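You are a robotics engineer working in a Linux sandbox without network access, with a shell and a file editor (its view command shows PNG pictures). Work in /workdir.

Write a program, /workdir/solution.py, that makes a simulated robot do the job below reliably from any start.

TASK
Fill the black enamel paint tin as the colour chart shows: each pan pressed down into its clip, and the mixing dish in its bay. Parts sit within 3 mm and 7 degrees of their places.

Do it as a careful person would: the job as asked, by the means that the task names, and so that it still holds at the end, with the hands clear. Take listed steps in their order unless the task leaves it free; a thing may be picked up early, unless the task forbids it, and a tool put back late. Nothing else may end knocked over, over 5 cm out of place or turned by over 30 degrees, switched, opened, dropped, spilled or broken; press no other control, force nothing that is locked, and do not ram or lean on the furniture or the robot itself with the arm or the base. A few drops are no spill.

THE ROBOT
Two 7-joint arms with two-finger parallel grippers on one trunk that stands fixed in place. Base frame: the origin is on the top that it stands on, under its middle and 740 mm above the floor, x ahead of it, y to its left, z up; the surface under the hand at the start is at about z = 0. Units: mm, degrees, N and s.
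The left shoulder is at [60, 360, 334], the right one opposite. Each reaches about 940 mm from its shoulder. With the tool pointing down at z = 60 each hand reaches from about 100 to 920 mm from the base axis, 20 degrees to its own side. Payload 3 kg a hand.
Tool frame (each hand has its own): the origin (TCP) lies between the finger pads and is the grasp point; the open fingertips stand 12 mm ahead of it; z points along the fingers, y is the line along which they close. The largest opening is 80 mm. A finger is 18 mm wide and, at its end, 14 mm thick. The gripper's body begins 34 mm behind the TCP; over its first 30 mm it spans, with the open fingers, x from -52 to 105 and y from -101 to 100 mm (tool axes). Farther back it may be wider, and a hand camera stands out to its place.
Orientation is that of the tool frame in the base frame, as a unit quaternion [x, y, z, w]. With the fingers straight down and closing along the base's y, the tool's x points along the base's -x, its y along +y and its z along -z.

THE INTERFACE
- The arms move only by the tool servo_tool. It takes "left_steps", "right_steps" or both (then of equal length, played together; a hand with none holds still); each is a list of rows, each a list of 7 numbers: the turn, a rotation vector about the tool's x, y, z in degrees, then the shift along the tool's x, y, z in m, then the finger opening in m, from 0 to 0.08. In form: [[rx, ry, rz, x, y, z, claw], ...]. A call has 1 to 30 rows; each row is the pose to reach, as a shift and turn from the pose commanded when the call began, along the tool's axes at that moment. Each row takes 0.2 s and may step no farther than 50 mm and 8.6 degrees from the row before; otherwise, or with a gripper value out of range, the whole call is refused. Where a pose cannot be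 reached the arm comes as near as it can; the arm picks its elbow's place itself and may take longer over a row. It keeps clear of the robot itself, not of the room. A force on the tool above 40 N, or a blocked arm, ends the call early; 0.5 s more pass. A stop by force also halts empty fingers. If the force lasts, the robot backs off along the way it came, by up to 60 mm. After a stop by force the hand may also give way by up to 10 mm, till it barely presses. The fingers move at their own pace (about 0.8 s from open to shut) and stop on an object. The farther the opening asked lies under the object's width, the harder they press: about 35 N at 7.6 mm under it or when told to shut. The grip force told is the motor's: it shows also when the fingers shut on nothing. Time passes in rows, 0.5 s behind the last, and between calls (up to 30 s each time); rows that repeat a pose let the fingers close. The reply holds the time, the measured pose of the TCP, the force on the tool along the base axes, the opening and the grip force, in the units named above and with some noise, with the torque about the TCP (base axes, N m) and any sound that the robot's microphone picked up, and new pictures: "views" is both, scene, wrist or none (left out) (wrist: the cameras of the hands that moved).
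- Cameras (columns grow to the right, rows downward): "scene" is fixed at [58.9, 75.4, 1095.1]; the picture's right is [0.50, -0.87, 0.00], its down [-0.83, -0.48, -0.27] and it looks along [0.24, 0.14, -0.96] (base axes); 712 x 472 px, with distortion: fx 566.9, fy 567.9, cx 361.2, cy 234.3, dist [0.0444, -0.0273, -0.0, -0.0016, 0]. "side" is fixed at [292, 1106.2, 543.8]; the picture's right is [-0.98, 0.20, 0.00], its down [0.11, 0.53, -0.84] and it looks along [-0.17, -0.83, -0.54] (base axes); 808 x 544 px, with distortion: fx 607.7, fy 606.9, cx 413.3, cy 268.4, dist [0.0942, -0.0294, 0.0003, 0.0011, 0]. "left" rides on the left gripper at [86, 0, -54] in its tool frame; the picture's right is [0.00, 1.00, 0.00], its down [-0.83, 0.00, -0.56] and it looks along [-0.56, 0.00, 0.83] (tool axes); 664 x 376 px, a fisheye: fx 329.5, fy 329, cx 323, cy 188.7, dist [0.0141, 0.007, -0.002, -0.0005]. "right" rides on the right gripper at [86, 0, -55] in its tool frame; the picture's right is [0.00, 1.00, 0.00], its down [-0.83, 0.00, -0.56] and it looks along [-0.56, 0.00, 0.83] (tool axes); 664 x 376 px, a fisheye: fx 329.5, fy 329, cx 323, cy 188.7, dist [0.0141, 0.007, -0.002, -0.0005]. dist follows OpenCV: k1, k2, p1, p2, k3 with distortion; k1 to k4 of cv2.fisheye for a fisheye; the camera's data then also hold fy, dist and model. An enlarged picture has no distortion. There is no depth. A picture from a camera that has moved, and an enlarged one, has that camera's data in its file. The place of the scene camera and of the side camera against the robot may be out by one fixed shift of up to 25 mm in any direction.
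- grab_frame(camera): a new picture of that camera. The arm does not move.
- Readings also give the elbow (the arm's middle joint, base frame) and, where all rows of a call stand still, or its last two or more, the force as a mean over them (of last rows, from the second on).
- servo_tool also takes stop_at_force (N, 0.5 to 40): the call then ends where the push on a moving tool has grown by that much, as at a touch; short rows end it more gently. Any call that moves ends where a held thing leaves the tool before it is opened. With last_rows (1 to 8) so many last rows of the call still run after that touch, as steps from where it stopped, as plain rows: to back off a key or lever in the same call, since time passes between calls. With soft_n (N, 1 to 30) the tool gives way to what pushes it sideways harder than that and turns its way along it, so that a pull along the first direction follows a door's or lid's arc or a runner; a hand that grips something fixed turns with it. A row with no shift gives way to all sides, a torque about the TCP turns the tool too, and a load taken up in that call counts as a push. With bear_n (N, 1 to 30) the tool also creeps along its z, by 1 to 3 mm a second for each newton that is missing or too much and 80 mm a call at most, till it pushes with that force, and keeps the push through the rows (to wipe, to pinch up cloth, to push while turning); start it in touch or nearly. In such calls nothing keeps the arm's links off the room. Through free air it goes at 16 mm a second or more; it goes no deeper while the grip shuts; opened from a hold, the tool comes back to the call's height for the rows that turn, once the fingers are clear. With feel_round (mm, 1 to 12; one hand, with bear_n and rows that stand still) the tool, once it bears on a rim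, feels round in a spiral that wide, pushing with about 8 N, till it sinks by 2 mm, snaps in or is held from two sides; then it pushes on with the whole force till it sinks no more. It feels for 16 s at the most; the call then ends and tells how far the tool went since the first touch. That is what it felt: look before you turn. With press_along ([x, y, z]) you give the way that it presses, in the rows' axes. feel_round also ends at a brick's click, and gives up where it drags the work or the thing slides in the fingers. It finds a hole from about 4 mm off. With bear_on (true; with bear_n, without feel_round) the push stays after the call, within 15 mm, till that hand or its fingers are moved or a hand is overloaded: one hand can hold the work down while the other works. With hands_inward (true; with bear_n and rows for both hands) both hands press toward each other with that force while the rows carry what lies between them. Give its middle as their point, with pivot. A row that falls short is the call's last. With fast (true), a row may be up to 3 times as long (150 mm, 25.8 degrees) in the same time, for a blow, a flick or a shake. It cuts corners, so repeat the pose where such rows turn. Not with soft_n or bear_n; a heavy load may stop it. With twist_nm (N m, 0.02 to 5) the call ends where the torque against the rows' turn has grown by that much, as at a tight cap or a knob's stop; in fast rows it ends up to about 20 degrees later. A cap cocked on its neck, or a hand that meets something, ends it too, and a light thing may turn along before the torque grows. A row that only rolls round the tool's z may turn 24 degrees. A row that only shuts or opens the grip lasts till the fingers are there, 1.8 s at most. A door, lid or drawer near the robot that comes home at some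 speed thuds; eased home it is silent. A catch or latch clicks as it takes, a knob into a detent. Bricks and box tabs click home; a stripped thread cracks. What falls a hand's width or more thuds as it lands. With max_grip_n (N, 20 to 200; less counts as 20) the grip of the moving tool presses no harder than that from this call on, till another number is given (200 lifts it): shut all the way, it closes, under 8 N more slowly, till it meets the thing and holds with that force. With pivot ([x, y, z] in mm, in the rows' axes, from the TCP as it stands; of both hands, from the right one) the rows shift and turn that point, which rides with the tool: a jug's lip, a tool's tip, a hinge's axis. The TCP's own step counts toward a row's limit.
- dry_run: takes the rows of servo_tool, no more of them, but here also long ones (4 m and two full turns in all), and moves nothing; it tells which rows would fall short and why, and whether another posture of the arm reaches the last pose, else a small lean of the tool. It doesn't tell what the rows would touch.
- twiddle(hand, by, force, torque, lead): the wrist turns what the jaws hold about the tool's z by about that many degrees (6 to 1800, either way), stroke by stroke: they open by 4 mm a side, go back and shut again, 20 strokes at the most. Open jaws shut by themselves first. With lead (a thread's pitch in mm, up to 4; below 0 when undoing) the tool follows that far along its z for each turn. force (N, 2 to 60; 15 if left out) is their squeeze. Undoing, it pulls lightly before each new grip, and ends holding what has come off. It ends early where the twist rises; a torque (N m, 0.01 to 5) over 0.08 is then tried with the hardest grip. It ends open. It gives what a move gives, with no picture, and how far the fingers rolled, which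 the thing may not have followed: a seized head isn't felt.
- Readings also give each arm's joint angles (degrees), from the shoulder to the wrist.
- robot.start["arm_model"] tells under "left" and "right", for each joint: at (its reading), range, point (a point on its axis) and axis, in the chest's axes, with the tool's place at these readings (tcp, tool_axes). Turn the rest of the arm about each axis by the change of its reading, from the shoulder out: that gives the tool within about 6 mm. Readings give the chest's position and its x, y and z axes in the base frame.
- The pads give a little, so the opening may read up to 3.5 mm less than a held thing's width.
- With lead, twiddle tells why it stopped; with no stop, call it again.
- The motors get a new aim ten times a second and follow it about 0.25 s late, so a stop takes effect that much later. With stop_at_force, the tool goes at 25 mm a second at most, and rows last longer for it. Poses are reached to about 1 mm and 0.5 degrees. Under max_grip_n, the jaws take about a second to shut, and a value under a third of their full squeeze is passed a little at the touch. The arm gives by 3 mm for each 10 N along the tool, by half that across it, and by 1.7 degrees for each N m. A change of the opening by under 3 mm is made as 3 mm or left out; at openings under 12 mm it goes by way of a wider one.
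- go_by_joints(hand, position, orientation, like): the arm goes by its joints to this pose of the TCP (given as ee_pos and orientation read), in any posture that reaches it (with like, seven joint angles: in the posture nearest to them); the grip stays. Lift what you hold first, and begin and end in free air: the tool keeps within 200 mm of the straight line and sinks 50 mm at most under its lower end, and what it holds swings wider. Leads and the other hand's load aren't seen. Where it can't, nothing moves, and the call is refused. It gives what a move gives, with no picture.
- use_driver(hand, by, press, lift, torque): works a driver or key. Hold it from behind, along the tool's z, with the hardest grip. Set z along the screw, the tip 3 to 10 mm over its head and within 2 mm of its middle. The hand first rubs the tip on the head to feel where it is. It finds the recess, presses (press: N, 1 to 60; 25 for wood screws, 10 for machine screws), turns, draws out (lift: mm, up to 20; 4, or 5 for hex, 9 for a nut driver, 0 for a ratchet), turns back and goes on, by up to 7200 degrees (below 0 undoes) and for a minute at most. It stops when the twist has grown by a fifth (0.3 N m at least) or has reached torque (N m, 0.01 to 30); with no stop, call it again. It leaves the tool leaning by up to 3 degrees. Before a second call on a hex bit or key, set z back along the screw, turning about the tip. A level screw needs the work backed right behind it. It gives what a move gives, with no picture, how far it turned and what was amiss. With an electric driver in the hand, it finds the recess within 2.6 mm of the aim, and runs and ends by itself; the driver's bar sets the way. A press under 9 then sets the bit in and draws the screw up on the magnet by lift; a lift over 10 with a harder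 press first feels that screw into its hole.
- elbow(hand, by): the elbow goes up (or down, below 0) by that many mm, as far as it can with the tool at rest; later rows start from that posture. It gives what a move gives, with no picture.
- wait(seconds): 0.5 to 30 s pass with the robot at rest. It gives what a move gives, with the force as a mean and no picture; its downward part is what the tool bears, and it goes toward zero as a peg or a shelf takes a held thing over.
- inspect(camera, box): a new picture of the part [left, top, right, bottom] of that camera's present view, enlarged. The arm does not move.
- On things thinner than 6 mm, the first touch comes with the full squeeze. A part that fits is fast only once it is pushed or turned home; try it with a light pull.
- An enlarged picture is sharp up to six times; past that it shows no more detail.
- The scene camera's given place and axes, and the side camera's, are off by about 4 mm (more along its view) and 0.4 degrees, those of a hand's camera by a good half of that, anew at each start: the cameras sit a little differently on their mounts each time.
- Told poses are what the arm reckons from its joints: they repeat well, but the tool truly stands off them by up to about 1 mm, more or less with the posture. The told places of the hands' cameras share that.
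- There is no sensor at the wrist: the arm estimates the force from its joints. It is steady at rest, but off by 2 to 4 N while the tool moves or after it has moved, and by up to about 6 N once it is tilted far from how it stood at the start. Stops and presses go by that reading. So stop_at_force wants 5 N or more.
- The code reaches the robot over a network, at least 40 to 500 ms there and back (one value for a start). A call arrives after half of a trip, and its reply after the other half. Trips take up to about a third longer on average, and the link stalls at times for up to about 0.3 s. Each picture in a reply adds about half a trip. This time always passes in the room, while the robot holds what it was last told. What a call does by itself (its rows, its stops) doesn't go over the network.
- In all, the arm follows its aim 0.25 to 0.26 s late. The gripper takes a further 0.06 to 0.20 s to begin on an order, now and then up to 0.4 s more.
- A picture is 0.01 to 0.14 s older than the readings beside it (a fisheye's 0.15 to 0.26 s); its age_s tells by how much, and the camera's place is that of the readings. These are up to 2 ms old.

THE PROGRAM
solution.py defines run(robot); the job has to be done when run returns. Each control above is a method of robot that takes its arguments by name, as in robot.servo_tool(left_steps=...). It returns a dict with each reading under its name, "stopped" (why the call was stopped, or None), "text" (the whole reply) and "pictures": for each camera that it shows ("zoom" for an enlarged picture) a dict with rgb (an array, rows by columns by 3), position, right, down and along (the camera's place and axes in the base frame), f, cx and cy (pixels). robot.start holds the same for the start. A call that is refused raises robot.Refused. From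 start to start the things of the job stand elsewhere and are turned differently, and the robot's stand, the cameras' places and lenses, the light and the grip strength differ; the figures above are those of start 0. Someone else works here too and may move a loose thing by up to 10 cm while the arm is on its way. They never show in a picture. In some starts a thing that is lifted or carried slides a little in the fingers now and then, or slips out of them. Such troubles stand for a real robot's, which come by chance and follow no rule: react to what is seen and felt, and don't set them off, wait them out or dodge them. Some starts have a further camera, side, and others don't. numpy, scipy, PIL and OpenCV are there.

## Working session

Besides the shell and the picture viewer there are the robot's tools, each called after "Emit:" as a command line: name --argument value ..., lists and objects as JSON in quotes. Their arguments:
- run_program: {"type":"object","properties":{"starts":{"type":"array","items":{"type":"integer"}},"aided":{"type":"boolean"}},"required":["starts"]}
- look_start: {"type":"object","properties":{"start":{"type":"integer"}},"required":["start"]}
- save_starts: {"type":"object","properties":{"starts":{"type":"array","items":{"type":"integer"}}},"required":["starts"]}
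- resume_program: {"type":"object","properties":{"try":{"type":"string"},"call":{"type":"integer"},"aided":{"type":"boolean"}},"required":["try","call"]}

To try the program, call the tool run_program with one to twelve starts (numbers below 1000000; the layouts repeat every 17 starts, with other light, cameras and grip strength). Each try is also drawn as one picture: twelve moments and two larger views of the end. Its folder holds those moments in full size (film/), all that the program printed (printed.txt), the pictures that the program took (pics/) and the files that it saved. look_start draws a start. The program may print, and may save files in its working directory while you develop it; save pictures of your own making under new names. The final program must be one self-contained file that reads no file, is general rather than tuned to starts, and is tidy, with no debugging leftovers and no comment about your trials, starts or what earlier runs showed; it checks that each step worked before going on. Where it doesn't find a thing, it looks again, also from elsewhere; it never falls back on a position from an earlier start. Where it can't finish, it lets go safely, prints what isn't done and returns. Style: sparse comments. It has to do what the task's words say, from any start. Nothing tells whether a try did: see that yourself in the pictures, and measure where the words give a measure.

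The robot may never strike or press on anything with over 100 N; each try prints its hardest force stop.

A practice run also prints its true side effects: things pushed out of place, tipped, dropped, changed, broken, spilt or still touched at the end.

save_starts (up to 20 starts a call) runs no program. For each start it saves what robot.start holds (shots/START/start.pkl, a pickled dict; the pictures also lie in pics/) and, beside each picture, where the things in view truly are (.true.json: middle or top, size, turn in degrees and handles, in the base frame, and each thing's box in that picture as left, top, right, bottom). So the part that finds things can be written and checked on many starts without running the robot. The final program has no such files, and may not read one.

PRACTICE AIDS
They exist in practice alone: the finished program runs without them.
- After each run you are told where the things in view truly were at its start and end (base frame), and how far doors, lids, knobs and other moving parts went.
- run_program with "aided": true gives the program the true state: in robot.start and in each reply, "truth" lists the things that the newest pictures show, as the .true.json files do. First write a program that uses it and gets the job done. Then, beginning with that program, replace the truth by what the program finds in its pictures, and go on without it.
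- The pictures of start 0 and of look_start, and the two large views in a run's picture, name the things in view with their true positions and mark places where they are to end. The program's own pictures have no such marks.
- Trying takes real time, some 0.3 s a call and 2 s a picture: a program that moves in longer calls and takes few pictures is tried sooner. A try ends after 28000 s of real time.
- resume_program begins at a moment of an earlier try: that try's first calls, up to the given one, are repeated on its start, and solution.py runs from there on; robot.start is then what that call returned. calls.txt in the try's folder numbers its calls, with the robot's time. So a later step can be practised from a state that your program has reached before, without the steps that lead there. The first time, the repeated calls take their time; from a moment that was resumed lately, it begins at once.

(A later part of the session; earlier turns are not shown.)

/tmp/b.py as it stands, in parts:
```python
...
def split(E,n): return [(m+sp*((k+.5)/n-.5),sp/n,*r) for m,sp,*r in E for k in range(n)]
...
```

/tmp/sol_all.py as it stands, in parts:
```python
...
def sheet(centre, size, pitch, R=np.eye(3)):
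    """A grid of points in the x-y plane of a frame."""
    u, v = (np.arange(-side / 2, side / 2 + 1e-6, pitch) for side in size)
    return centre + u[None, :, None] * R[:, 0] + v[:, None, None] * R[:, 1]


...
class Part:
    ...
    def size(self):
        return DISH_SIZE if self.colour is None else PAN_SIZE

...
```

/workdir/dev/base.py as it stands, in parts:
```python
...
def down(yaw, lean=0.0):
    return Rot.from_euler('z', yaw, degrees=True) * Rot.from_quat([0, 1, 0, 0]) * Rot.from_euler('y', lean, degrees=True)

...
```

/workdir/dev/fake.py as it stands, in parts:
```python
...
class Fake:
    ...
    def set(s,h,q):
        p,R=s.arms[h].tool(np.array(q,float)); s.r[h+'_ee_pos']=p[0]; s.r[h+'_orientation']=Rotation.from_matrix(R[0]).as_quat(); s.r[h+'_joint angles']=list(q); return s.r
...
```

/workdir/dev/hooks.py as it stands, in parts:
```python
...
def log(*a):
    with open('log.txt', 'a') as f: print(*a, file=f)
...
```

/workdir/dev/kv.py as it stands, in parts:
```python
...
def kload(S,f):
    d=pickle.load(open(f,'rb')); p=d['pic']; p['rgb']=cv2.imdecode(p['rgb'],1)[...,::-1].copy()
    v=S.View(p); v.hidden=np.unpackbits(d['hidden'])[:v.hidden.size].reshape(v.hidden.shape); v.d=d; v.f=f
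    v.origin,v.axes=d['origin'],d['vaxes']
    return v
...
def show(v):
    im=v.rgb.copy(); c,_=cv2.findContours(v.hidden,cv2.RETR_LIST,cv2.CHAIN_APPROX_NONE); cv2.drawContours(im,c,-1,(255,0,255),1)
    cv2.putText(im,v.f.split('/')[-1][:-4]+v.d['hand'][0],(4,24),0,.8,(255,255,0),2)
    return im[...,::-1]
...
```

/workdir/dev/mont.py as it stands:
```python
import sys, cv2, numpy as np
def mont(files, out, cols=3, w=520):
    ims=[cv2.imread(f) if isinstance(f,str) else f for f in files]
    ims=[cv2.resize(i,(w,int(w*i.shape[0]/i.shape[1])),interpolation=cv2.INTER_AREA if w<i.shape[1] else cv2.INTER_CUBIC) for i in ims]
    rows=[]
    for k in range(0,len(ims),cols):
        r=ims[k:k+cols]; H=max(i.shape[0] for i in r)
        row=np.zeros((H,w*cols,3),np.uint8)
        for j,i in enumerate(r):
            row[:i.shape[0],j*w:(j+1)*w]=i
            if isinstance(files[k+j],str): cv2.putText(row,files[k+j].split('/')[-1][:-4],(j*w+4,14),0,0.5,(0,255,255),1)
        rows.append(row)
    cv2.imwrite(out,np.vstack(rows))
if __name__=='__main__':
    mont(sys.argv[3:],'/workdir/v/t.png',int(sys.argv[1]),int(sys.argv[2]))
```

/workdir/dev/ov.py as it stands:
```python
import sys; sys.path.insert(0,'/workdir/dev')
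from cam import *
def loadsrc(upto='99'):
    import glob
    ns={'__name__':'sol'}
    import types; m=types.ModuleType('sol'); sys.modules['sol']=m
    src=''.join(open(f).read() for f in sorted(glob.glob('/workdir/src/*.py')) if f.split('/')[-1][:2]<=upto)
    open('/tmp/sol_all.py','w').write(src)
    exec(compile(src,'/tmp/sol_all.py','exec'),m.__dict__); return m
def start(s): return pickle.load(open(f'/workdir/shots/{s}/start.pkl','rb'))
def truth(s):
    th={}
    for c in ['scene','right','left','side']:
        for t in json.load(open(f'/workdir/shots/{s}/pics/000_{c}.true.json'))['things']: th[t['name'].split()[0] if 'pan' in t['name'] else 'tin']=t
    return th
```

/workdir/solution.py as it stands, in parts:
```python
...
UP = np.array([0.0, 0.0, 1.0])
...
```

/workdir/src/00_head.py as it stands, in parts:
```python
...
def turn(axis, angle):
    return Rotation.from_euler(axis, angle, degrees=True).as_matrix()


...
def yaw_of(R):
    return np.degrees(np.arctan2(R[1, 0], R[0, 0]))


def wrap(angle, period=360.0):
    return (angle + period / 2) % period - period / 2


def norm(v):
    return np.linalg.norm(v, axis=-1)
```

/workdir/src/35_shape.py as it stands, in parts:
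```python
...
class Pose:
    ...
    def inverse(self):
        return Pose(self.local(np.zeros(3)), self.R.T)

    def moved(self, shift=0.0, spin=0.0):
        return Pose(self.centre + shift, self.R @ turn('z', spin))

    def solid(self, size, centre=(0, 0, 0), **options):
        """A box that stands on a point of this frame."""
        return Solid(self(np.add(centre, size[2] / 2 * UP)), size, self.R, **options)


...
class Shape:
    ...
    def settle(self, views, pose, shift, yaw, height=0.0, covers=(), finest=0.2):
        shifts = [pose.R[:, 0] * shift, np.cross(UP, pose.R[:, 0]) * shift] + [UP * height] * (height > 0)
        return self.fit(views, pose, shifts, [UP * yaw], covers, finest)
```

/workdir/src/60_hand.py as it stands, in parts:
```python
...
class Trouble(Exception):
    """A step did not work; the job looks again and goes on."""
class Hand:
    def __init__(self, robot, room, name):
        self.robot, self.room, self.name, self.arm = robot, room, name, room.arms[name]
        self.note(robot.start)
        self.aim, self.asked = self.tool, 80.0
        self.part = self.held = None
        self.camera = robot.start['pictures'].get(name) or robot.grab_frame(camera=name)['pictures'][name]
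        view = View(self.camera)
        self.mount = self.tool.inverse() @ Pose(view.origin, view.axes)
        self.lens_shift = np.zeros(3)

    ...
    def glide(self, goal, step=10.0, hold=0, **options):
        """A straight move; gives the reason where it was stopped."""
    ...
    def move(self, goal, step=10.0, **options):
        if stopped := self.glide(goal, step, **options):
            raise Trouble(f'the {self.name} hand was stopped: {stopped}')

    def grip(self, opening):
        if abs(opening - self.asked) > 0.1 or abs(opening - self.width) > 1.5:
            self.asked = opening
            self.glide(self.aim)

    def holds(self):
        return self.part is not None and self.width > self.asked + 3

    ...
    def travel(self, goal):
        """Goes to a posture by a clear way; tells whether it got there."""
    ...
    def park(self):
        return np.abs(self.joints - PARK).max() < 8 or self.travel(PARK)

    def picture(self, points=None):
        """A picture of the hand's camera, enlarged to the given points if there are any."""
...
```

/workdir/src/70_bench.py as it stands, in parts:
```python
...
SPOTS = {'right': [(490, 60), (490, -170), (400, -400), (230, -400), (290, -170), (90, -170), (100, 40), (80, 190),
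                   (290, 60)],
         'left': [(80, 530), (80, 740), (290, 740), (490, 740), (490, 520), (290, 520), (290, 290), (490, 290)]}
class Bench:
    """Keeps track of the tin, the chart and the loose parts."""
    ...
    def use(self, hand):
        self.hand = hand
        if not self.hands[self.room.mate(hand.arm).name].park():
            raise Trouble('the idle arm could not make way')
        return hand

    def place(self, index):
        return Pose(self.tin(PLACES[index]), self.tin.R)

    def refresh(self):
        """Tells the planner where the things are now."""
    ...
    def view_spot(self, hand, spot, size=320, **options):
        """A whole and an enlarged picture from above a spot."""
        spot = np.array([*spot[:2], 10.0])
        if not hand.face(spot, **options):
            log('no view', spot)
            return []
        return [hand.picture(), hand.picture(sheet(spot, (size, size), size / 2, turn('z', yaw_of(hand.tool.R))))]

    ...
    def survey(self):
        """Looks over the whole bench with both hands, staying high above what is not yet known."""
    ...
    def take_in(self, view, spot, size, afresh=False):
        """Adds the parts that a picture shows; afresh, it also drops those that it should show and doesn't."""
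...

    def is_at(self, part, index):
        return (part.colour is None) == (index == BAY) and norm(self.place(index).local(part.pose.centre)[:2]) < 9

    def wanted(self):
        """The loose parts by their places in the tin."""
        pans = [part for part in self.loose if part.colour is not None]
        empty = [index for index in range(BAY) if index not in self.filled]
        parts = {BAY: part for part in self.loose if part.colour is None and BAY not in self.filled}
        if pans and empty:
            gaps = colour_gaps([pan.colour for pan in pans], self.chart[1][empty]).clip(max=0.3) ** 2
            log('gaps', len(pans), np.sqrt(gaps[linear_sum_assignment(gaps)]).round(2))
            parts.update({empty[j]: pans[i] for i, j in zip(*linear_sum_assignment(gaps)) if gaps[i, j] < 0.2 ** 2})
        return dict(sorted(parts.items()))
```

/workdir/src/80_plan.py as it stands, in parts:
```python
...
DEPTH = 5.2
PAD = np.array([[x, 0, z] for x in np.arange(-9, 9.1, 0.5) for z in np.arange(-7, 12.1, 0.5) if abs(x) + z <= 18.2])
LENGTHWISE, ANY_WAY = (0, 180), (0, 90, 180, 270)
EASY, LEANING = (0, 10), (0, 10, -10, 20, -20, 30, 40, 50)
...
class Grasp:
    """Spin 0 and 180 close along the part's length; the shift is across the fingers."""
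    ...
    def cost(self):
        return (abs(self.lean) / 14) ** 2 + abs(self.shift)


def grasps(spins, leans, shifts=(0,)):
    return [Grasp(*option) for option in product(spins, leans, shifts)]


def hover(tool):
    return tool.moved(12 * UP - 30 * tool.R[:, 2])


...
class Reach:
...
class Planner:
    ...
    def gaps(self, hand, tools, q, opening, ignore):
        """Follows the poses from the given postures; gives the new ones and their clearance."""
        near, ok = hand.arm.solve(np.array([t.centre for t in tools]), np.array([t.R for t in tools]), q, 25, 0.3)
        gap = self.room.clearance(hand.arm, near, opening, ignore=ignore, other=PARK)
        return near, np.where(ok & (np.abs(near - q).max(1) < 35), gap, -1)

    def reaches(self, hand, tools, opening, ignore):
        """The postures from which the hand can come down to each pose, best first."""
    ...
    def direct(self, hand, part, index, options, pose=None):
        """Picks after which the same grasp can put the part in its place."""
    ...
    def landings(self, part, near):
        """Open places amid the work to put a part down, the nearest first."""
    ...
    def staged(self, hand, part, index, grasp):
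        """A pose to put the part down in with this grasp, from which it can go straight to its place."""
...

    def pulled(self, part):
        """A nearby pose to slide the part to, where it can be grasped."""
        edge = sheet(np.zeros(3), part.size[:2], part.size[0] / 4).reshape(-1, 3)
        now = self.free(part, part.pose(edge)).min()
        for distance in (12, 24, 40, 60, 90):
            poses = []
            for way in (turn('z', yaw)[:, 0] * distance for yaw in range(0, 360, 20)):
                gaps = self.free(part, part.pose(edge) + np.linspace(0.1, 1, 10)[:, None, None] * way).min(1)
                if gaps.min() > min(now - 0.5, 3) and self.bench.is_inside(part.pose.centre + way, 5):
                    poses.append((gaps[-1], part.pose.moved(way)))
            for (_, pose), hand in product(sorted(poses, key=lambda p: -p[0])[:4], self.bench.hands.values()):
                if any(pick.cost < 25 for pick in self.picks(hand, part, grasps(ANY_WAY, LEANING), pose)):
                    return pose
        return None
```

```bash
cd /workdir; cat > src/90_job.py <<'E'
# ---------------------------------------------------------------- the job

NUDGES = [(0, 0), (0, 0), (0.9, 0), (-0.9, 0), (0, 1.2), (0, -1.2), (1.8, 0), (-1.8, 0)]


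class Job:
    def __init__(self, robot):
        self.bench = Bench(robot)
        self.planner = Planner(self.bench)

    def approach(self, hand, reaches):
        self.bench.use(hand)
        for reach in reaches[:5]:
            if hand.travel(reach.posture):
                return reach.choice
        raise Trouble('there is no way to get there')

    def come_down(self, hand, index, reaches, opening, depth):
        """Goes over a part, measures it and gives it with the grasp's pose."""
        part = self.bench.wanted()[index]
        self.planner.failures.append((hand.name, reaches[0].choice.tool(part.pose, part.size[2])))
        hand.grip(opening)
        grasp = self.approach(hand, reaches)
        part = self.bench.sight(hand, index)
        for shift in (0, 1.5, -1.5):
            tool = Grasp(grasp.spin, grasp.lean, grasp.shift + shift).tool(part.pose, part.size[2], depth)
            if self.planner.gaps(hand, [tool], hand.joints[None], opening, (part,))[1][0] > 0 and hand.reaches(tool):
                hand.move(tool.moved(12 * UP), hold=1)
                return part, tool
        raise Trouble('there is no room for the fingers')

    def pick(self, hand, index, picks):
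        span = self.bench.wanted()[index].span(picks[0].choice.spin)
        picks = [pick for pick in picks if (pick.choice.spin - picks[0].choice.spin) % 180 == 0]
        part, tool = self.come_down(hand, index, picks, span + 4, DEPTH)
        hand.move(tool, 2, hold=1, stop_at_force=7)
        hand.grip(span - 8)
        if not span - 3.5 < hand.width < span + 1.5:
            hand.grip(span + 4)
            raise Trouble('the fingers did not close on the part')
        hand.part, hand.held, hand.span = part, tool.inverse() @ part.pose, span
        self.bench.loose.remove(part)
        self.bench.refresh()
        hand.move(tool.moved(12 * UP), 4)
        hand.move(hover(tool))
        if not hand.holds():
            raise Trouble('the part was lost')

    def carry(self, hand, poses, ignore=()):
        """Takes the held part over one of the poses and tells which."""
        tools = [pose @ hand.held.inverse() for pose in poses]
        choice = self.approach(hand, self.planner.reaches(hand, tools, hand.span + 5, ignore))
        if not hand.holds():
            raise Trouble('the part was lost')
        return choice

    def release(self, hand):
        hand.grip(hand.span + 5)
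        part, hand.part = hand.part, None
        part.pose = hand.tool @ hand.held
        return part

    def insert(self, hand, index):
        bench = self.bench
        spin = LENGTHWISE[self.carry(hand, [bench.place(index).moved(spin=spin) for spin in LENGTHWISE], ('tin',))]
        for nudge in NUDGES:
            bench.sight_tin(hand, index)
            bench.sight_held(hand)
            seat = bench.place(index)
            tool = seat.moved(seat.R[:, :2] @ nudge, spin) @ hand.held.inverse()
            if not hand.reaches(tool):
                raise Trouble('the place is out of reach')
            hand.move(tool.moved(17 * UP), hold=2)
            for below, force in ((2, 8), (7, 22)):
                hand.glide(tool.moved(-below * UP), 1.2, stop_at_force=force)
                log('seat', index, nudge, force, (hand.tool.centre - tool.centre).round(2))
                if hand.tool.centre[2] - tool.centre[2] < 1.5:
                    break
            if hand.tool.centre[2] - tool.centre[2] < 2.5 and hand.holds():
                break
            hand.move(tool.moved(17 * UP), 4)
            hand.move(hover(tool))
            if not hand.holds():
                raise Trouble('the part was lost')
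        else:
            raise Trouble('the part does not go in')
        self.release(hand)
        hand.move(hand.aim.moved(11 * UP), 4)
        if index != BAY:
            self.press(hand, seat)
        bench.filled.add(index)
        hand.move(hover(hand.aim.moved(-6 * UP)))

    def press(self, hand, seat):
        """Presses a pan home with a fingertip on each end, and feels that it is down."""
        hand.grip(16)
        pad = PAD @ hand.aim.R.T
        tip = pad[pad[:, 2] < pad[:, 2].min() + 0.6].mean(0)
        touch = Pose(seat(12 * UP) - [*tip[:2], pad[:, 2].min()], hand.aim.R)
        hand.move(touch.moved(5 * UP), 4)
        hand.glide(touch.moved(-11 * UP), 1, stop_at_force=28)
        height = hand.tool.centre[2] - touch.centre[2]
        log('press', (hand.tool.centre - touch.centre).round(2))
        hand.move(touch.moved(6 * UP), 4)
        if abs(height) > 1.8:
            raise Trouble('the pan is not down in its clip')

    def set_down(self, hand, poses):
        pose = poses[self.carry(hand, poses)]
        self.bench.sight_held(hand)
        tool = pose @ hand.held.inverse()
        hand.move(tool.moved(16 * UP))
        hand.glide(tool.moved(-5 * UP), 1.5, stop_at_force=6)
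        if hand.tool.centre[2] - tool.centre[2] > TRAY + 2:
            raise Trouble('something is in the way')
        part = self.release(hand)
        part.pose = Pose(part.pose.centre, turn('z', yaw_of(part.pose.R)))
        self.bench.loose.append(part)
        self.bench.refresh()
        hand.move(hand.aim.moved(12 * UP), 4)
        hand.move(hover(hand.aim.moved(-12 * UP)))

    def slide(self, hand, index, reaches, way):
        """Draws a part out of a tight spot under the shut fingertips."""
        part, tool = self.come_down(hand, index, reaches, 0, 0)
        if not hand.glide(tool.moved(-4 * UP), 1, stop_at_force=5):
            raise Trouble('the part was not under the fingers')
        touch = Pose(tool.centre * [1, 1, 0] + (hand.tool.centre[2] - 2) * UP, tool.R)
        hand.move(touch, 1)
        hand.move(touch.moved(way), 2, hold=2)
        hand.move(touch.moved(way + 12 * UP), 4)
        hand.move(hover(touch.moved(way)))
        part.pose = part.pose.moved(way)
        self.bench.refresh()

    def advance(self, parts):
        """Does the easiest thing that brings one of the parts on; tells whether there was any."""
        planner = self.planner
        hands = sorted(self.bench.hands.values(), key=lambda hand: hand is not self.bench.hand)
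        for options, limit in ((grasps(LENGTHWISE, EASY), 20), (grasps(LENGTHWISE, LEANING), 26),
                               (grasps(LENGTHWISE, LEANING, (0, -3, 3)), 38)):
            for hand, (index, part) in product(hands, parts.items()):
                picks = planner.direct(hand, part, index, options)
                if picks and picks[0].cost < limit:
                    log('== direct', index, hand.name, picks[0].choice, round(picks[0].cost), part.pose.centre.round(1))
                    self.pick(hand, index, picks)
                    self.insert(hand, index)
                    return True
        for limit in (25, 90):
            for index, part in parts.items():
                found = [(picks, hand) for hand in hands
                         if (picks := planner.picks(hand, part, grasps(ANY_WAY, LEANING, (0, -4, 4))))]
                for picks, hand in sorted(found, key=lambda pair: pair[0][0].cost):
                    if picks[0].cost < limit and (pose := planner.staged(hand, part, index, picks[0].choice)):
                        log('== stage', index, hand.name, picks[0].choice, round(picks[0].cost), part.pose.centre.round(1), pose.centre)
                        self.pick(hand, index, [pick for pick in picks if pick.choice.lean == picks[0].choice.lean])
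                        self.set_down(hand, [pose, pose.moved(spin=180)])
                        return True
                if pose := planner.pulled(part):
                    for hand in hands:
                        if (reaches := planner.slides(hand, part, pose)) and reaches[0].cost < limit + 15:
                            log('== slide', index, hand.name, reaches[0].choice, round(reaches[0].cost), part.pose.centre.round(1), pose.centre)
                            self.slide(hand, index, reaches, pose.centre - part.pose.centre)
                            return True
        return False

    def recover(self):
        """Lifts the hand, puts down what it still holds and looks at where it was."""
        bench, hand = self.bench, self.bench.hand
        spot = hand.tool.centre
        if spot[2] < 50:
            hand.glide(hand.aim.moved(12 * UP), 4)
            hand.glide(hover(hand.aim.moved(-6 * UP)))
        if hand.holds():
            for landing in islice(self.planner.landings(hand.part, spot), 6):
                try:
                    self.set_down(hand, [Pose(landing, turn('z', yaw)) for yaw in range(0, 360, 30)])
                    break
                except Trouble:
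                    hand.glide(hover(hand.aim) if hand.tool.centre[2] < 50 else hand.aim)
                    if not hand.holds():
                        break
        if not hand.holds():
            hand.part = None
        bench.look_about(spot)

    def fill(self):
        bench, searches, troubled = self.bench, 0, False
        for _ in range(90):
            try:
                if troubled:
                    troubled = False
                    self.recover()
                parts = bench.wanted()
                pans = {index: part for index, part in parts.items() if index != BAY}
                lacking = len(parts) + len(bench.filled) < len(PLACES)
                if len(bench.filled) == len(PLACES):
                    if bench.check():
                        return
                elif lacking and (not pans or not bench.filled) and searches < (4 if bench.filled else 1):
                    searches += 1
                    bench.search(searches)
                elif not (self.advance(pans) or self.advance({BAY: parts[BAY]} if BAY in parts else {})):
                    return
            except Trouble as trouble:
                log('TROUBLE', trouble)
                troubled = True


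def run(robot):
    job = Job(robot)
    job.bench.survey()
    job.fill()
    for hand in job.bench.hands.values():
        hand.park()
    print('not done:', sorted(set(range(17)) - job.bench.filled))
E
python3 - <<'E'
def sub(f,a,b):
    p='/workdir/src/'+f; s=open(p).read(); assert a in s,(f,a[:40]); open(p,'w').write(s.replace(a,b))
sub('60_hand.py','self.part = self.held = None','self.part = self.held = self.span = None')
sub('35_shape.py','''        shifts = [pose.R[:, 0] * shift, np.cross(UP, pose.R[:, 0]) * shift] + [UP * height] * (height > 0)
''','''        """Fits a level pose; its height may change along the first view's line of sight."""
        sight = views[0].origin - pose.centre
        shifts = [pose.R[:, 0] * shift, pose.R[:, 1] * shift] + [sight * height / sight[2]] * (height > 0)
''')
sub('80_plan.py','''    def pulled(self, part):''','''    def slides(self, hand, part, pose):
        """Ways to set the shut fingers on a part and draw it to a pose."""
        options, found = grasps(ANY_WAY, LEANING, (0, -4, 4)), []
        for reach in self.reaches(hand, [way.tool(part.pose, part.size[2], 0) for way in options], 0, (part,))[:12]:
            way = options[reach.choice]
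            tools = [way.tool(part.pose.moved((pose.centre - part.pose.centre) * share), part.size[2], 0)
                     for share in (0.33, 0.67, 1)]
            if self.gaps(hand, tools + [hover(tools[-1])], np.tile(reach.posture, (4, 1)), 0, (part,))[1].min() > 0:
                found.append(Reach(reach.cost + way.cost(), way, reach.posture))
        return sorted(found, key=lambda reach: reach.cost)

    def pulled(self, part):''')
sub('70_bench.py','''    def is_at(self, part, index):''','''    def seated(self):
        return [self.place(index).solid(DISH_SIZE if index == BAY else PAN_SIZE + [1, 1, 0]) for index in self.filled]

    def sight(self, hand, index):
        """Measures a part from close by, and its neighbours with it."""
        old = self.wanted()[index]
        view = hand.picture(sheet(old.pose(12 * UP), old.size[:2] + 50, 10, old.pose.R))
        self.take_in(view, old.pose.centre, old.size[1] + 70, afresh=True)
        part = self.wanted().get(index)
        if part in (None, old) or norm(part.pose.centre - old.pose.centre) > 20:
            raise Trouble('the part is not where it was')
        pose, met = (DISH if index == BAY else PAN).settle([view], part.pose, 1.5, 2, 7, finest=0.1)
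        spin = yaw_of(pose.R) - yaw_of(old.pose.R)
        log('sight', index, old.pose.centre.round(1), part.pose.centre.round(2), pose.centre.round(2), round(yaw_of(pose.R), 1), met.mean().round(2), part.colour is not None and (old.colour.round(2), part.colour.round(2)))
        part.pose = pose.moved(spin=wrap(spin, 180) - spin)
        self.refresh()
        if abs(wrap(spin, 180)) > 20:
            raise Trouble('the part was turned')
        return part

    def sight_tin(self, hand, index):
        view = hand.picture(sheet(self.place(index).centre, (100, 130), 10, self.tin.R))
        covers = self.seated() + [(hand.tool @ hand.held).solid(hand.part.size + 2)]
        tin, met = TIN.settle([view], self.tin, 4, 1.5, 0, covers, 1)
        tin, met = TIN.settle([view], tin, 1.5, 0.6, 2.5, covers, 0.1)
        log('tin', tin.centre.round(2), round(yaw_of(tin.R), 2), len(met), met.mean().round(2))
        if len(met) < 6 or met.mean() < 0.4:
            raise Trouble('the tin is not where it was')
        self.tin = tin
        self.refresh()

    def sight_held(self, hand):
        pose = hand.tool @ hand.held
        hand.picture(sheet(pose(6 * UP), hand.part.size[:2] + 20, 5, pose.R))

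    def look_about(self, spot):
        for hand in sorted(self.hands.values(), key=lambda hand: hand is not self.hand):
            if views := self.view_spot(self.use(hand), spot, 280, distances=(300, 360, 420)):
                self.take_in(views[1], spot, 300, afresh=True)
                return

    def search(self, attempt):
        shift = turn('z', 135 * attempt)[:2, 0] * 70
        for name, spots in SPOTS.items():
            for spot in spots:
                if len(self.wanted()) + len(self.filled) < len(PLACES):
                    self.hand = self.hands[name]
                    self.look_about(np.r_[spot + shift, 0])

    def check(self):
        self.view_spot(self.hand, self.tin.centre, 280, distances=(260, 320, 380))
        return True

    def is_at(self, part, index):''')
sub('70_bench.py',"            log('gaps', len(pans), np.sqrt(gaps[linear_sum_assignment(gaps)]).round(2))\n","")
E
bash dev/build.sh
```

```text
built
```

Emit:
run_program --starts '[9,6,7,14]'

```text
start 9: the program ran to its end; ended at 2109 s after 1158 calls; force stops 0; side effects: none; picture: runs/011_start9/film.png
truly, at the start (base frame, mm): black enamel paint tin middle [310.0, 264.0, 11.0], turned -91.0 degrees; lemon watercolour pan middle [294.0, 507.0, 12.0], turned 6.0 degrees; orange watercolour pan middle [270.0, 679.0, 6.0], turned 164.0 degrees; scarlet watercolour pan middle [229.0, 29.0, 12.0], turned 82.0 degrees; rose watercolour pan middle [191.0, 218.0, 6.0], turned -121.0 degrees; violet watercolour pan middle [100.0, 106.0, 6.0], turned 95.0 degrees; cobalt watercolour pan middle [315.0, -1.0, 12.0], turned -153.0 degrees; sky watercolour pan middle [93.0, 8.0, 6.0], turned 28.0 degrees; teal watercolour pan middle [380.0, 515.0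, 6.0], turned -33.0 degrees; lime watercolour pan middle [376.0, 447.0, 6.0], turned 13.0 degrees; forest watercolour pan middle [473.0, 66.0, 6.0], turned 28.0 degrees; ochre watercolour pan middle [481.0, 658.0, 6.0], turned -85.0 degrees; sienna watercolour pan middle [211.0, 522.0, 12.0], turned -15.0 degrees; maroon watercolour pan middle [400.0, -25.0, 12.0], turned 56.0 degrees; grey watercolour pan middle [298.0, 598.0, 12.0], turned 16.0 degrees; black watercolour pan middle [230.0, -24.0, 12.0], turned 169.0 degrees
truly, at the end (base frame, mm): black enamel paint tin middle [305.0, 263.0, 11.0], turned -89.0 degrees; lemon watercolour pan middle [328.0, 372.0, 14.0], turned 91.0 degrees; orange watercolour pan middle [366.0, 700.0, 6.0], turned 166.0 degrees; scarlet watercolour pan middle [329.0, 327.0, 17.0], turned 91.0 degrees; rose watercolour pan middle [180.0, 249.0, 6.0], turned 180.0 degrees; violet watercolour pan middle [329.0, 282.0, 16.0], turned 91.0 degrees; cobalt watercolour pan middle [330.0, 260.0, 14.0], turned 91.0 degrees; sky watercolour pan middle [93.0, 8.0, 6.0], turned 28.0 degrees; teal watercolour pan middle [330.0, 215.0, 14.0], turned -89.0 degrees; lime watercolour pan middle [278.0, 371.0, 14.0], turned 91.0 degrees; forest watercolour pan middle [279.0, 349.0, 14.0], turned -89.0 degrees; ochre watercolour pan middle [279.0, 327.0, 14.0], turned 91.0 degrees; sienna watercolour pan middle [279.0, 304.0, 14.0], turned -89.0 degrees; maroon watercolour pan middle [279.0, 282.0, 14.0], turned -89.0 degrees; grey watercolour pan middle [280.0, 259.0, 14.0], turned 91.0 degrees; black watercolour pan middle [280.0, 236.0, 14.0], turned 91.0 degrees
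not done: [0, 1, 3, 4, 6, 11, 12, 13, 14, 16]

start 6: the program ran to its end; ended at 3780 s after 1546 calls; force stops 1, the hardest at 40 N; side effects: none; picture: runs/011_start6/film.png
truly, at the start (base frame, mm): black enamel paint tin middle [300.0, 202.0, 11.0], turned 165.0 degrees; lemon watercolour pan middle [406.0, 564.0, 6.0], turned 149.0 degrees; orange watercolour pan middle [419.0, 501.0, 6.0], turned 90.0 degrees; scarlet watercolour pan middle [283.0, -100.0, 12.0], turned 1.0 degrees; rose watercolour pan middle [339.0, 548.0, 6.0], turned -84.0 degrees; violet watercolour pan middle [252.0, -155.0, 12.0], turned 35.0 degrees; cobalt watercolour pan middle [362.0, -269.0, 6.0], turned -171.0 degrees; sky watercolour pan middle [158.0, -244.0, 6.0], turned -176.0 degrees; teal watercolour pan middle [249.0, 563.0, 6.0], turned 5.0 degrees; lime watercolour pan middle [121.0, 519.0, 6.0], turned 52.0 degrees; forest watercolour pan middle [181.0, -101.0, 6.0], turned 177.0 degrees; ochre watercolour pan middle [290.0, 500.0, 12.0], turned -165.0 degrees; sienna watercolour pan middle [419.0, 387.0, 6.0], turned -124.0 degrees; maroon watercolour pan middle [95.0, -145.0, 6.0], turned -156.0 degrees; grey watercolour pan middle [477.0, 303.0, 6.0], turned 20.0 degrees; black watercolour pan middle [467.0, 58.0, 6.0], turned 66.0 degrees
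truly, at the end (base frame, mm): black enamel paint tin middle [300.0, 202.0, 11.0], turned 165.0 degrees; lemon watercolour pan middle [398.0, 150.0, 14.0], turned 165.0 degrees; orange watercolour pan middle [377.0, 156.0, 15.0], turned -15.0 degrees; scarlet watercolour pan middle [355.0, 161.0, 14.0], turned -15.0 degrees; rose watercolour pan middle [334.0, 167.0, 14.0], turned -15.0 degrees; violet watercolour pan middle [312.0, 173.0, 14.0], turned 165.0 degrees; cobalt watercolour pan middle [290.0, 179.0, 14.0], turned 165.0 degrees; sky watercolour pan middle [268.0, 184.0, 14.0], turned 165.0 degrees; teal watercolour pan middle [246.0, 190.0, 14.0], turned 165.0 degrees; lime watercolour pan middle [121.0, 519.0, 6.0], turned 52.0 degrees; forest watercolour pan middle [389.0, 204.0, 14.0], turned 165.0 degrees; ochre watercolour pan middle [290.0, 500.0, 12.0], turned -165.0 degrees; sienna watercolour pan middle [346.0, 216.0, 14.0], turned 165.0 degrees; maroon watercolour pan middle [324.0, 221.0, 14.0], turned 165.0 degrees; grey watercolour pan middle [302.0, 227.0, 14.0], turned -15.0 degrees; black watercolour pan middle [281.0, 233.0, 14.0], turned 165.0 degrees
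not done: [0, 1, 5, 6, 7, 8, 10, 14, 15, 16]

start 7: the program ran to its end; ended at 1632 s after 1052 calls; force stops 3, the hardest at 40 N; side effects: none; picture: runs/011_start7/film.png
truly, at the start (base frame, mm): black enamel paint tin middle [214.0, -2.0, 11.0], turned 9.0 degrees; lemon watercolour pan middle [368.0, 274.0, 6.0], turned 128.0 degrees; orange watercolour pan middle [240.0, 410.0, 12.0], turned -83.0 degrees; scarlet watercolour pan middle [436.0, -52.0, 6.0], turned 173.0 degrees; rose watercolour pan middle [296.0, 286.0, 12.0], turned -118.0 degrees; violet watercolour pan middle [425.0, 10.0, 6.0], turned -39.0 degrees; cobalt watercolour pan middle [269.0, -127.0, 12.0], turned 122.0 degrees; sky watercolour pan middle [46.0, -152.0, 6.0], turned 24.0 degrees; teal watercolour pan middle [368.0, 375.0, 6.0], turned 72.0 degrees; lime watercolour pan middle [354.0, 199.0, 6.0], turned 86.0 degrees; forest watercolour pan middle [400.0, -334.0, 6.0], turned -7.0 degrees; ochre watercolour pan middle [390.0, 87.0, 6.0], turned 145.0 degrees; sienna watercolour pan middle [383.0, 148.0, 6.0], turned 90.0 degrees; maroon watercolour pan middle [172.0, -119.0, 6.0], turned -91.0 degrees; grey watercolour pan middle [296.0, 382.0, 12.0], turned -159.0 degrees; black watercolour pan middle [381.0, -184.0, 12.0], turned -113.0 degrees
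truly, at the end (base frame, mm): black enamel paint tin middle [214.0, -2.0, 11.0], turned 9.0 degrees; lemon watercolour pan middle [103.0, 5.0, 14.0], turned -171.0 degrees; orange watercolour pan middle [240.0, 410.0, 12.0], turned -83.0 degrees; scarlet watercolour pan middle [147.0, 12.0, 14.0], turned 9.0 degrees; rose watercolour pan middle [169.0, 16.0, 14.0], turned 9.0 degrees; violet watercolour pan middle [192.0, 19.0, 14.0], turned 9.0 degrees; cobalt watercolour pan middle [214.0, 23.0, 14.0], turned -171.0 degrees; sky watercolour pan middle [236.0, 27.0, 14.0], turned -171.0 degrees; teal watercolour pan middle [258.0, 30.0, 14.0], turned 9.0 degrees; lime watercolour pan middle [110.0, -45.0, 14.0], turned -171.0 degrees; forest watercolour pan middle [400.0, -334.0, 6.0], turned -7.0 degrees; ochre watercolour pan middle [155.0, -38.0, 14.0], turned 9.0 degrees; sienna watercolour pan middle [178.0, -34.0, 14.0], turned 9.0 degrees; maroon watercolour pan middle [172.0, -119.0, 6.0], turned -91.0 degrees; grey watercolour pan middle [222.0, -26.0, 14.0], turned -171.0 degrees; black watercolour pan middle [244.0, -23.0, 14.0], turned -171.0 degrees
not done: [0, 1, 6, 9, 12, 15, 16]

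start 14: the program ran to its end; ended at 3897 s after 2723 calls; force stops 0; side effects: none; picture: runs/011_start14/film.png
truly, at the start (base frame, mm): black enamel paint tin middle [292.0, 357.0, 11.0], turned -78.0 degrees; lemon watercolour pan middle [164.0, 286.0, 6.0], turned 176.0 degrees; orange watercolour pan middle [393.0, 590.0, 6.0], turned -109.0 degrees; scarlet watercolour pan middle [444.0, 129.0, 6.0], turned 1.0 degrees; rose watercolour pan middle [394.0, 541.0, 6.0], turned -81.0 degrees; violet watercolour pan middle [574.0, 79.0, 6.0], turned -54.0 degrees; cobalt watercolour pan middle [277.0, -37.0, 6.0], turned -8.0 degrees; sky watercolour pan middle [326.0, 31.0, 12.0], turned -112.0 degrees; teal watercolour pan middle [353.0, 763.0, 6.0], turned 18.0 degrees; lime watercolour pan middle [130.0, 544.0, 6.0], turned -82.0 degrees; forest watercolour pan middle [336.0, 177.0, 12.0], turned 75.0 degrees; ochre watercolour pan middle [431.0, 648.0, 6.0], turned 140.0 degrees; sienna watercolour pan middle [322.0, 632.0, 12.0], turned -164.0 degrees; maroon watercolour pan middle [246.0, 163.0, 12.0], turned -101.0 degrees; grey watercolour pan middle [22.0, 696.0, 6.0], turned -84.0 degrees; black watercolour pan middle [401.0, -50.0, 6.0], turned -123.0 degrees
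truly, at the end (base frame, mm): black enamel paint tin middle [297.0, 360.0, 11.0], turned -79.0 degrees; lemon watercolour pan middle [164.0, 286.0, 6.0], turned 176.0 degrees; orange watercolour pan middle [141.0, 511.0, 6.0], turned 60.0 degrees; scarlet watercolour pan middle [305.0, 450.0, 14.0], turned 101.0 degrees; rose watercolour pan middle [394.0, 541.0, 6.0], turned -81.0 degrees; violet watercolour pan middle [318.0, 384.0, 14.0], turned -79.0 degrees; cobalt watercolour pan middle [180.0, 430.0, 6.0], turned 30.0 degrees; sky watercolour pan middle [326.0, 340.0, 16.0], turned -79.0 degrees; teal watercolour pan middle [353.0, 763.0, 6.0], turned 18.0 degrees; lime watercolour pan middle [251.0, 463.0, 14.0], turned -79.0 degrees; forest watercolour pan middle [256.0, 441.0, 14.0], turned 101.0 degrees; ochre watercolour pan middle [260.0, 418.0, 14.0], turned -79.0 degrees; sienna watercolour pan middle [264.0, 396.0, 14.0], turned 101.0 degrees; maroon watercolour pan middle [321.0, 365.0, 18.0], turned 77.0 degrees; grey watercolour pan middle [22.0, 696.0, 6.0], turned -84.0 degrees; black watercolour pan middle [277.0, 330.0, 14.0], turned -79.0 degrees
not done: [0, 1, 3, 5, 7, 8, 9, 10, 12, 13, 15, 16]
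```

```bash
cd /workdir; for s in 9 6 7 14; do echo "--- $s"; grep TROUBLE runs/011_start$s/log.txt | sort | uniq -c | sort -rn | cut -c1-170 | head -8; done; grep -v '^picture' runs/011_start7/log.txt | awk '/== direct/{n++} n==1' | cut -c1-190 | head -40
```

```text
--- 9
     57 TROUBLE the part is not where it was
     13 TROUBLE there is no way to get there
      6 TROUBLE the pan is not down in its clip
      4 TROUBLE there is no room for the fingers
      1 TROUBLE the left arm was stopped: stopped (left hand): the held thing left the tool; the commanded pose is now the measured one
--- 6
     51 TROUBLE there is no way to get there
     23 TROUBLE the part is not where it was
      6 TROUBLE the pan is not down in its clip
      1 TROUBLE there is no room for the fingers
      1 TROUBLE the part does not go in
--- 7
     55 TROUBLE there is no way to get there
     22 TROUBLE the part is not where it was
      2 TROUBLE the pan is not down in its clip
      1 TROUBLE there is no room for the fingers
--- 14
     36 TROUBLE there is no room for the fingers
     20 TROUBLE the part is not where it was
     18 TROUBLE the part does not go in
      5 TROUBLE there is no way to get there
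      4 TROUBLE the pan is not down in its clip
      1 TROUBLE the place is out of reach
      1 TROUBLE the left hand was stopped: stopped in row 7 (left hand): the force on the tool changed by as much as was asked; the commanded pose now lies on the row's l
== direct 2 left Grasp(spin=180, lean=0, shift=0) 9 [437.3 -51.5   0. ]
    91.1 l [387.4 283.2 421.2] w 33.8 F [-0.5, -0.7, 0.2]  
    93.1 l [474.8 104.4 297.1] w 33.8 F [-1.8, 0.5, -0.8]  
    95.0 l [437.5 -51.7  60.7] w 33.8 F [-2.5, -0.3, -0.1]  
TROUBLE the part is not where it was
    97.5 l [ 465.6 -100.8  226.6] w 33.8 F [-0.7, -1.7, -0.2]  
```

```bash
cd /workdir; cat > dev/ks.py <<'E'
# ks.py RUN regex [back]: numbers of the last picture before each matching log line
import sys,re
def ks(run,pat):
    last=0; out=[]
    for l in open(f'/workdir/runs/{run}/log.txt'):
        if l.startswith('picture'): last=int(l.split()[1])
        elif re.search(pat,l): out.append(last)
    return out
if __name__=='__main__': print(ks(sys.argv[1],sys.argv[2]))
E
for s in 7 9; do python3 dev/ks.py 011_start$s 'not where'; done; python3 dev/ks.py 011_start7 '^sight'; grep -E '^(sight|lens|chart)' runs/011_start7/log.txt | sed 's/array//g' | cut -c1-170 | head -24; grep -E '^(refused|no route)' runs/011_start7/log.txt | cut -c1-220 | sort | uniq -c | sort -rn | head -5
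```

```text
[37, 67, 70, 99, 102, 105, 110, 113, 118, 121, 124, 127, 130, 133, 136, 139, 142, 149, 152, 155, 158, 161]
[89, 102, 105, 108, 118, 121, 134, 146, 149, 152, 155, 158, 161, 164, 167, 170, 173, 176, 179, 182, 185, 188, 191, 194, 197, 200, 203, 206, 209, 212, 215, 218, 221, 224, 227, 230, 233, 236, 239, 242, 245, 248, 251, 254, 257, 260, 263, 267, 270, 273, 276, 279, 282, 285, 288, 291, 294]
[40, 43, 46, 49, 52, 55, 58, 61, 64, 73, 76, 79, 90, 94]
lens right [-2.79 -0.71  2.63]
chart (([493.,  61.,   0.]), np.float64(0.61))
lens left [ 3.39  0.19 -2.11]
chart (([491.,  62.,   2.]), np.float64(0.51))
sight 2 [457.3 -31.3   0. ] [455.76 -29.58   0.  ] [458.22 -30.53  -2.54] 173.6 0.81 (([0.71, 0.21, 0.2 ]), ([0.82, 0.17, 0.16]))
sight 4 [424.5   8.8   0. ] [423.78   9.42   0.  ] [423.36  10.66  -1.85] 140.8 0.85 (([0.37, 0.24, 0.52]), ([0.42, 0.24, 0.64]))
sight 5 [ 268.2 -126.5    6. ] [ 268.7 -127.5    6. ] [ 267.94 -126.26    4.18] 121.8 0.87 (([0.29, 0.34, 0.69]), ([0.22, 0.28, 0.67]))
sight 8 [353.5 197.8   0. ] [354.4  198.53   0.  ] [353.6  197.33  -1.71] 85.7 0.85 (([0.55, 0.76, 0.22]), ([0.42, 0.65, 0.1 ]))
sight 7 [366.9 373.4   0. ] [366.49 374.71   0.  ] [367.67 375.96  -1.94] 71.5 0.84 (([0.18, 0.57, 0.54]), ([0.19, 0.64, 0.63]))
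sight 10 [390.1  88.    0. ] [389.76  88.19   0.  ] [391.07  86.45  -1.83] 145.2 0.81 (([0.71, 0.56, 0.3 ]), ([0.81, 0.62, 0.3 ]))
sight 11 [383.  148.8   0. ] [383.64 149.07   0.  ] [382.97 146.81  -2.15] 90.1 0.79 (([0.46, 0.26, 0.19]), ([0.44, 0.23, 0.15]))
sight 13 [295.7 380.5   6. ] [296.2 382.7   6. ] [295.48 382.45   5.02] 20.6 0.87 (([0.51, 0.51, 0.51]), ([0.44, 0.45, 0.47]))
sight 14 [ 381.7 -183.9    6. ] [ 381.44 -183.24    6.  ] [ 380.93 -184.39    4.46] 67.5 0.89 (([0.16, 0.16, 0.15]), ([0.16, 0.16, 0.16]))
sight 3 [295.7 285.7   6. ] [295.62 285.69   6.  ] [296.09 286.65   4.74] 61.7 0.82 (([0.91, 0.49, 0.65]), ([0.83, 0.43, 0.61]))
sight 13 [296.4 381.3   6. ] [295.88 382.17   6.  ] [295.14 381.88   5.01] 21.0 0.85 (([0.49, 0.49, 0.5 ]), ([0.44, 0.46, 0.47]))
sight 0 [367.7 273.3   0. ] [367.77 274.35   0.  ] [367.77 275.62  -0.99] 127.5 0.75 (([0.87, 0.82, 0.18]), ([0.99, 0.93, 0.2 ]))
sight 6 [  44.7 -151.4    0. ] [  46.04 -150.37    0.  ] [  45.38 -151.45   -0.69] 23.7 0.73 (([0.46, 0.67, 0.83]), ([0.41, 0.67, 0.9 ]))
sight 6 [ 280.2 -189.8    5.5] [ 279.42 -191.11    6.  ] [ 279.4  -190.35    4.74] 90.0 0.88 (([0.41, 0.67, 0.9 ]), ([0.42, 0.64, 0.81]))
     41 refused right [  50.   58.   28.   88.  -30.   13. -188.] it found no way there; nothing moved
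     36 refused right [  55.   58.   26.   80.  -25.   29. -190.] it found no way there; nothing moved
     31 refused right [  55.   57.   26.   82.  -25.   28. -190.] it found no way there; nothing moved
     28 refused right [  56.   59.   26.   79.  -25.   29. -191.] it found no way there; nothing moved
     18 refused right [  55.   58.   26.   81.  -25.   28. -190.] it found no way there; nothing moved
```

```bash
cd /workdir; python3 - <<'E'
import sys; sys.path.insert(0,'dev')
from kv import *
S=loadsrc('30')
L=[(7,37),(7,67),(7,70),(7,99),(7,102),(7,149),(9,89),(9,102),(9,146),(9,149)]
mont([show(kload(S,f'/workdir/runs/011_start{s}/k{k:03d}.pkl')) for s,k in L],'v/t.png',5,370)
E
grep -E '^(==|TROUBLE|seat|press|tin)' runs/011_start7/log.txt | sed 's/array//g;s/Grasp//;s/np.float64//' | cut -c1-110 | head -75
```

```text
tin 0.64 (([213. ,  -2.1,   0. ]), (9.5))
== direct 2 left (spin=180, lean=0, shift=0) 9 [437.3 -51.5   0. ]
TROUBLE the part is not where it was
== direct 2 left (spin=180, lean=0, shift=0) 8 [457.3 -31.3   0. ]
tin [213.2   -2.27  -1.2 ] 9.53 48 0.54
seat 2 (0, 0) 8 [-0.35 -0.18  0.81]
press [-0.45 -0.68  1.31]
== direct 4 left (spin=0, lean=0, shift=0) 7 [424.5   8.8   0. ]
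tin [212.84  -2.2   -1.  ] 9.24 55 0.51
seat 4 (0, 0) 8 [-0.19 -0.08  0.6 ]
press [-0.19 -0.58  1.1 ]
== direct 5 left (spin=0, lean=0, shift=0) 10 [ 268.2 -126.5    6. ]
tin [212.99  -2.05  -0.64] 9.05 62 0.52
seat 5 (0, 0) 8 [-0.32 -0.62  0.44]
press [ 0.28 -0.42  0.84]
== direct 8 left (spin=180, lean=10, shift=0) 15 [353.5 197.8   0. ]
tin [213.14  -3.28  -0.86] 8.8 30 0.53
seat 8 (0, 0) 8 [ 0.42 -0.2   2.3 ]
seat 8 (0, 0) 22 [ 1.52 -0.    0.4 ]
press [ 0.11 -0.51  1.4 ]
== direct 7 left (spin=0, lean=10, shift=0) 19 [366.9 373.4   0. ]
tin [214.14  -2.06  -0.69] 9.44 47 0.58
seat 7 (0, 0) 8 [ 0.39 -0.12  0.63]
press [ 0.28 -0.29  1.63]
== direct 10 left (spin=180, lean=0, shift=0) 5 [390.1  88.    0. ]
tin [212.56  -2.77  -1.48] 9.3 42 0.56
seat 10 (0, 0) 8 [ 0.23 -0.    2.58]
seat 10 (0, 0) 22 [0.03 0.1  1.18]
press [-0.37  0.2   1.68]
== direct 11 left (spin=180, lean=0, shift=0) 4 [383.  148.8   0. ]
tin [212.62  -2.58  -1.18] 9.49 44 0.52
seat 11 (0, 0) 8 [-0.54  0.01  0.68]
press [ 0.16 -0.89  1.48]
== direct 13 left (spin=180, lean=0, shift=0) 16 [295.7 380.5   6. ]
TROUBLE there is no room for the fingers
== direct 14 left (spin=180, lean=0, shift=0) 4 [ 381.7 -183.9    6. ]
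tin [213.15  -2.44  -0.27] 9.71 48 0.52
seat 14 (0, 0) 8 [-0.23 -0.22 -0.03]
press [-0.13  0.08  0.47]
== direct 15 left (spin=0, lean=10, shift=0) 16 [ 443.4 -140.7    0. ]
TROUBLE the part is not where it was
== direct 15 left (spin=180, lean=10, shift=0) 15 [ 443.9 -140.8    0. ]
TROUBLE the part is not where it was
== direct 3 right (spin=0, lean=0, shift=0) 10 [295.7 285.7   6. ]
tin [213.62  -2.92  -0.4 ] 9.63 39 0.53
seat 3 (0, 0) 8 [-0.53  0.75  0.3 ]
press [-0.43  0.55  0.6 ]
== direct 13 right (spin=180, lean=0, shift=0) 7 [296.4 381.3   6. ]
tin [213.71  -2.19  -0.63] 9.57 47 0.61
seat 13 (0, 0) 8 [-0.15 -0.18  2.73]
seat 13 (0, 0) 22 [-1.25 -0.38  0.43]
press [0.05 0.02 1.13]
== direct 0 right (spin=0, lean=-20, shift=0) 16 [367.7 273.3   0. ]
tin [211.93  -1.52  -0.91] 9.82 30 0.5
seat 0 (0, 0) 8 [-0.09 -0.47  1.88]
seat 0 (0, 0) 22 [ 0.11 -0.37  1.58]
press [0.74 0.1  2.18]
TROUBLE the pan is not down in its clip
== direct 1 right (spin=0, lean=-20, shift=0) 13 [241. 409.   6.]
TROUBLE there is no way to get there
== direct 1 right (spin=180, lean=30, shift=0) 15 [241.7 409.5   6. ]
TROUBLE there is no way to get there
== direct 1 right (spin=180, lean=50, shift=0) 24 [241.3 409.2   6. ]
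TROUBLE there is no way to get there
== direct 6 right (spin=180, lean=-10, shift=0) 21 [  44.7 -151.4    0. ]
TROUBLE there is no way to get there
== direct 6 right (spin=180, lean=10, shift=0) 19 [ 280.2 -189.8    5.5]
tin [213.9   -2.46  -1.  ] 9.51 30 0.58
seat 6 (0, 0) 8 [-0.13  0.12  2.44]
seat 6 (0, 0) 22 [0.37 0.12 1.14]
press [ 0.55 -0.04  1.84]
TROUBLE the pan is not down in its clip
== direct 15 right (spin=0, lean=20, shift=0) 16 [ 442.5 -140.4    0. ]
TROUBLE the part is not where it was
== direct 15 right (spin=180, lean=20, shift=0) 21 [ 442.6 -140.6    0. ]
```

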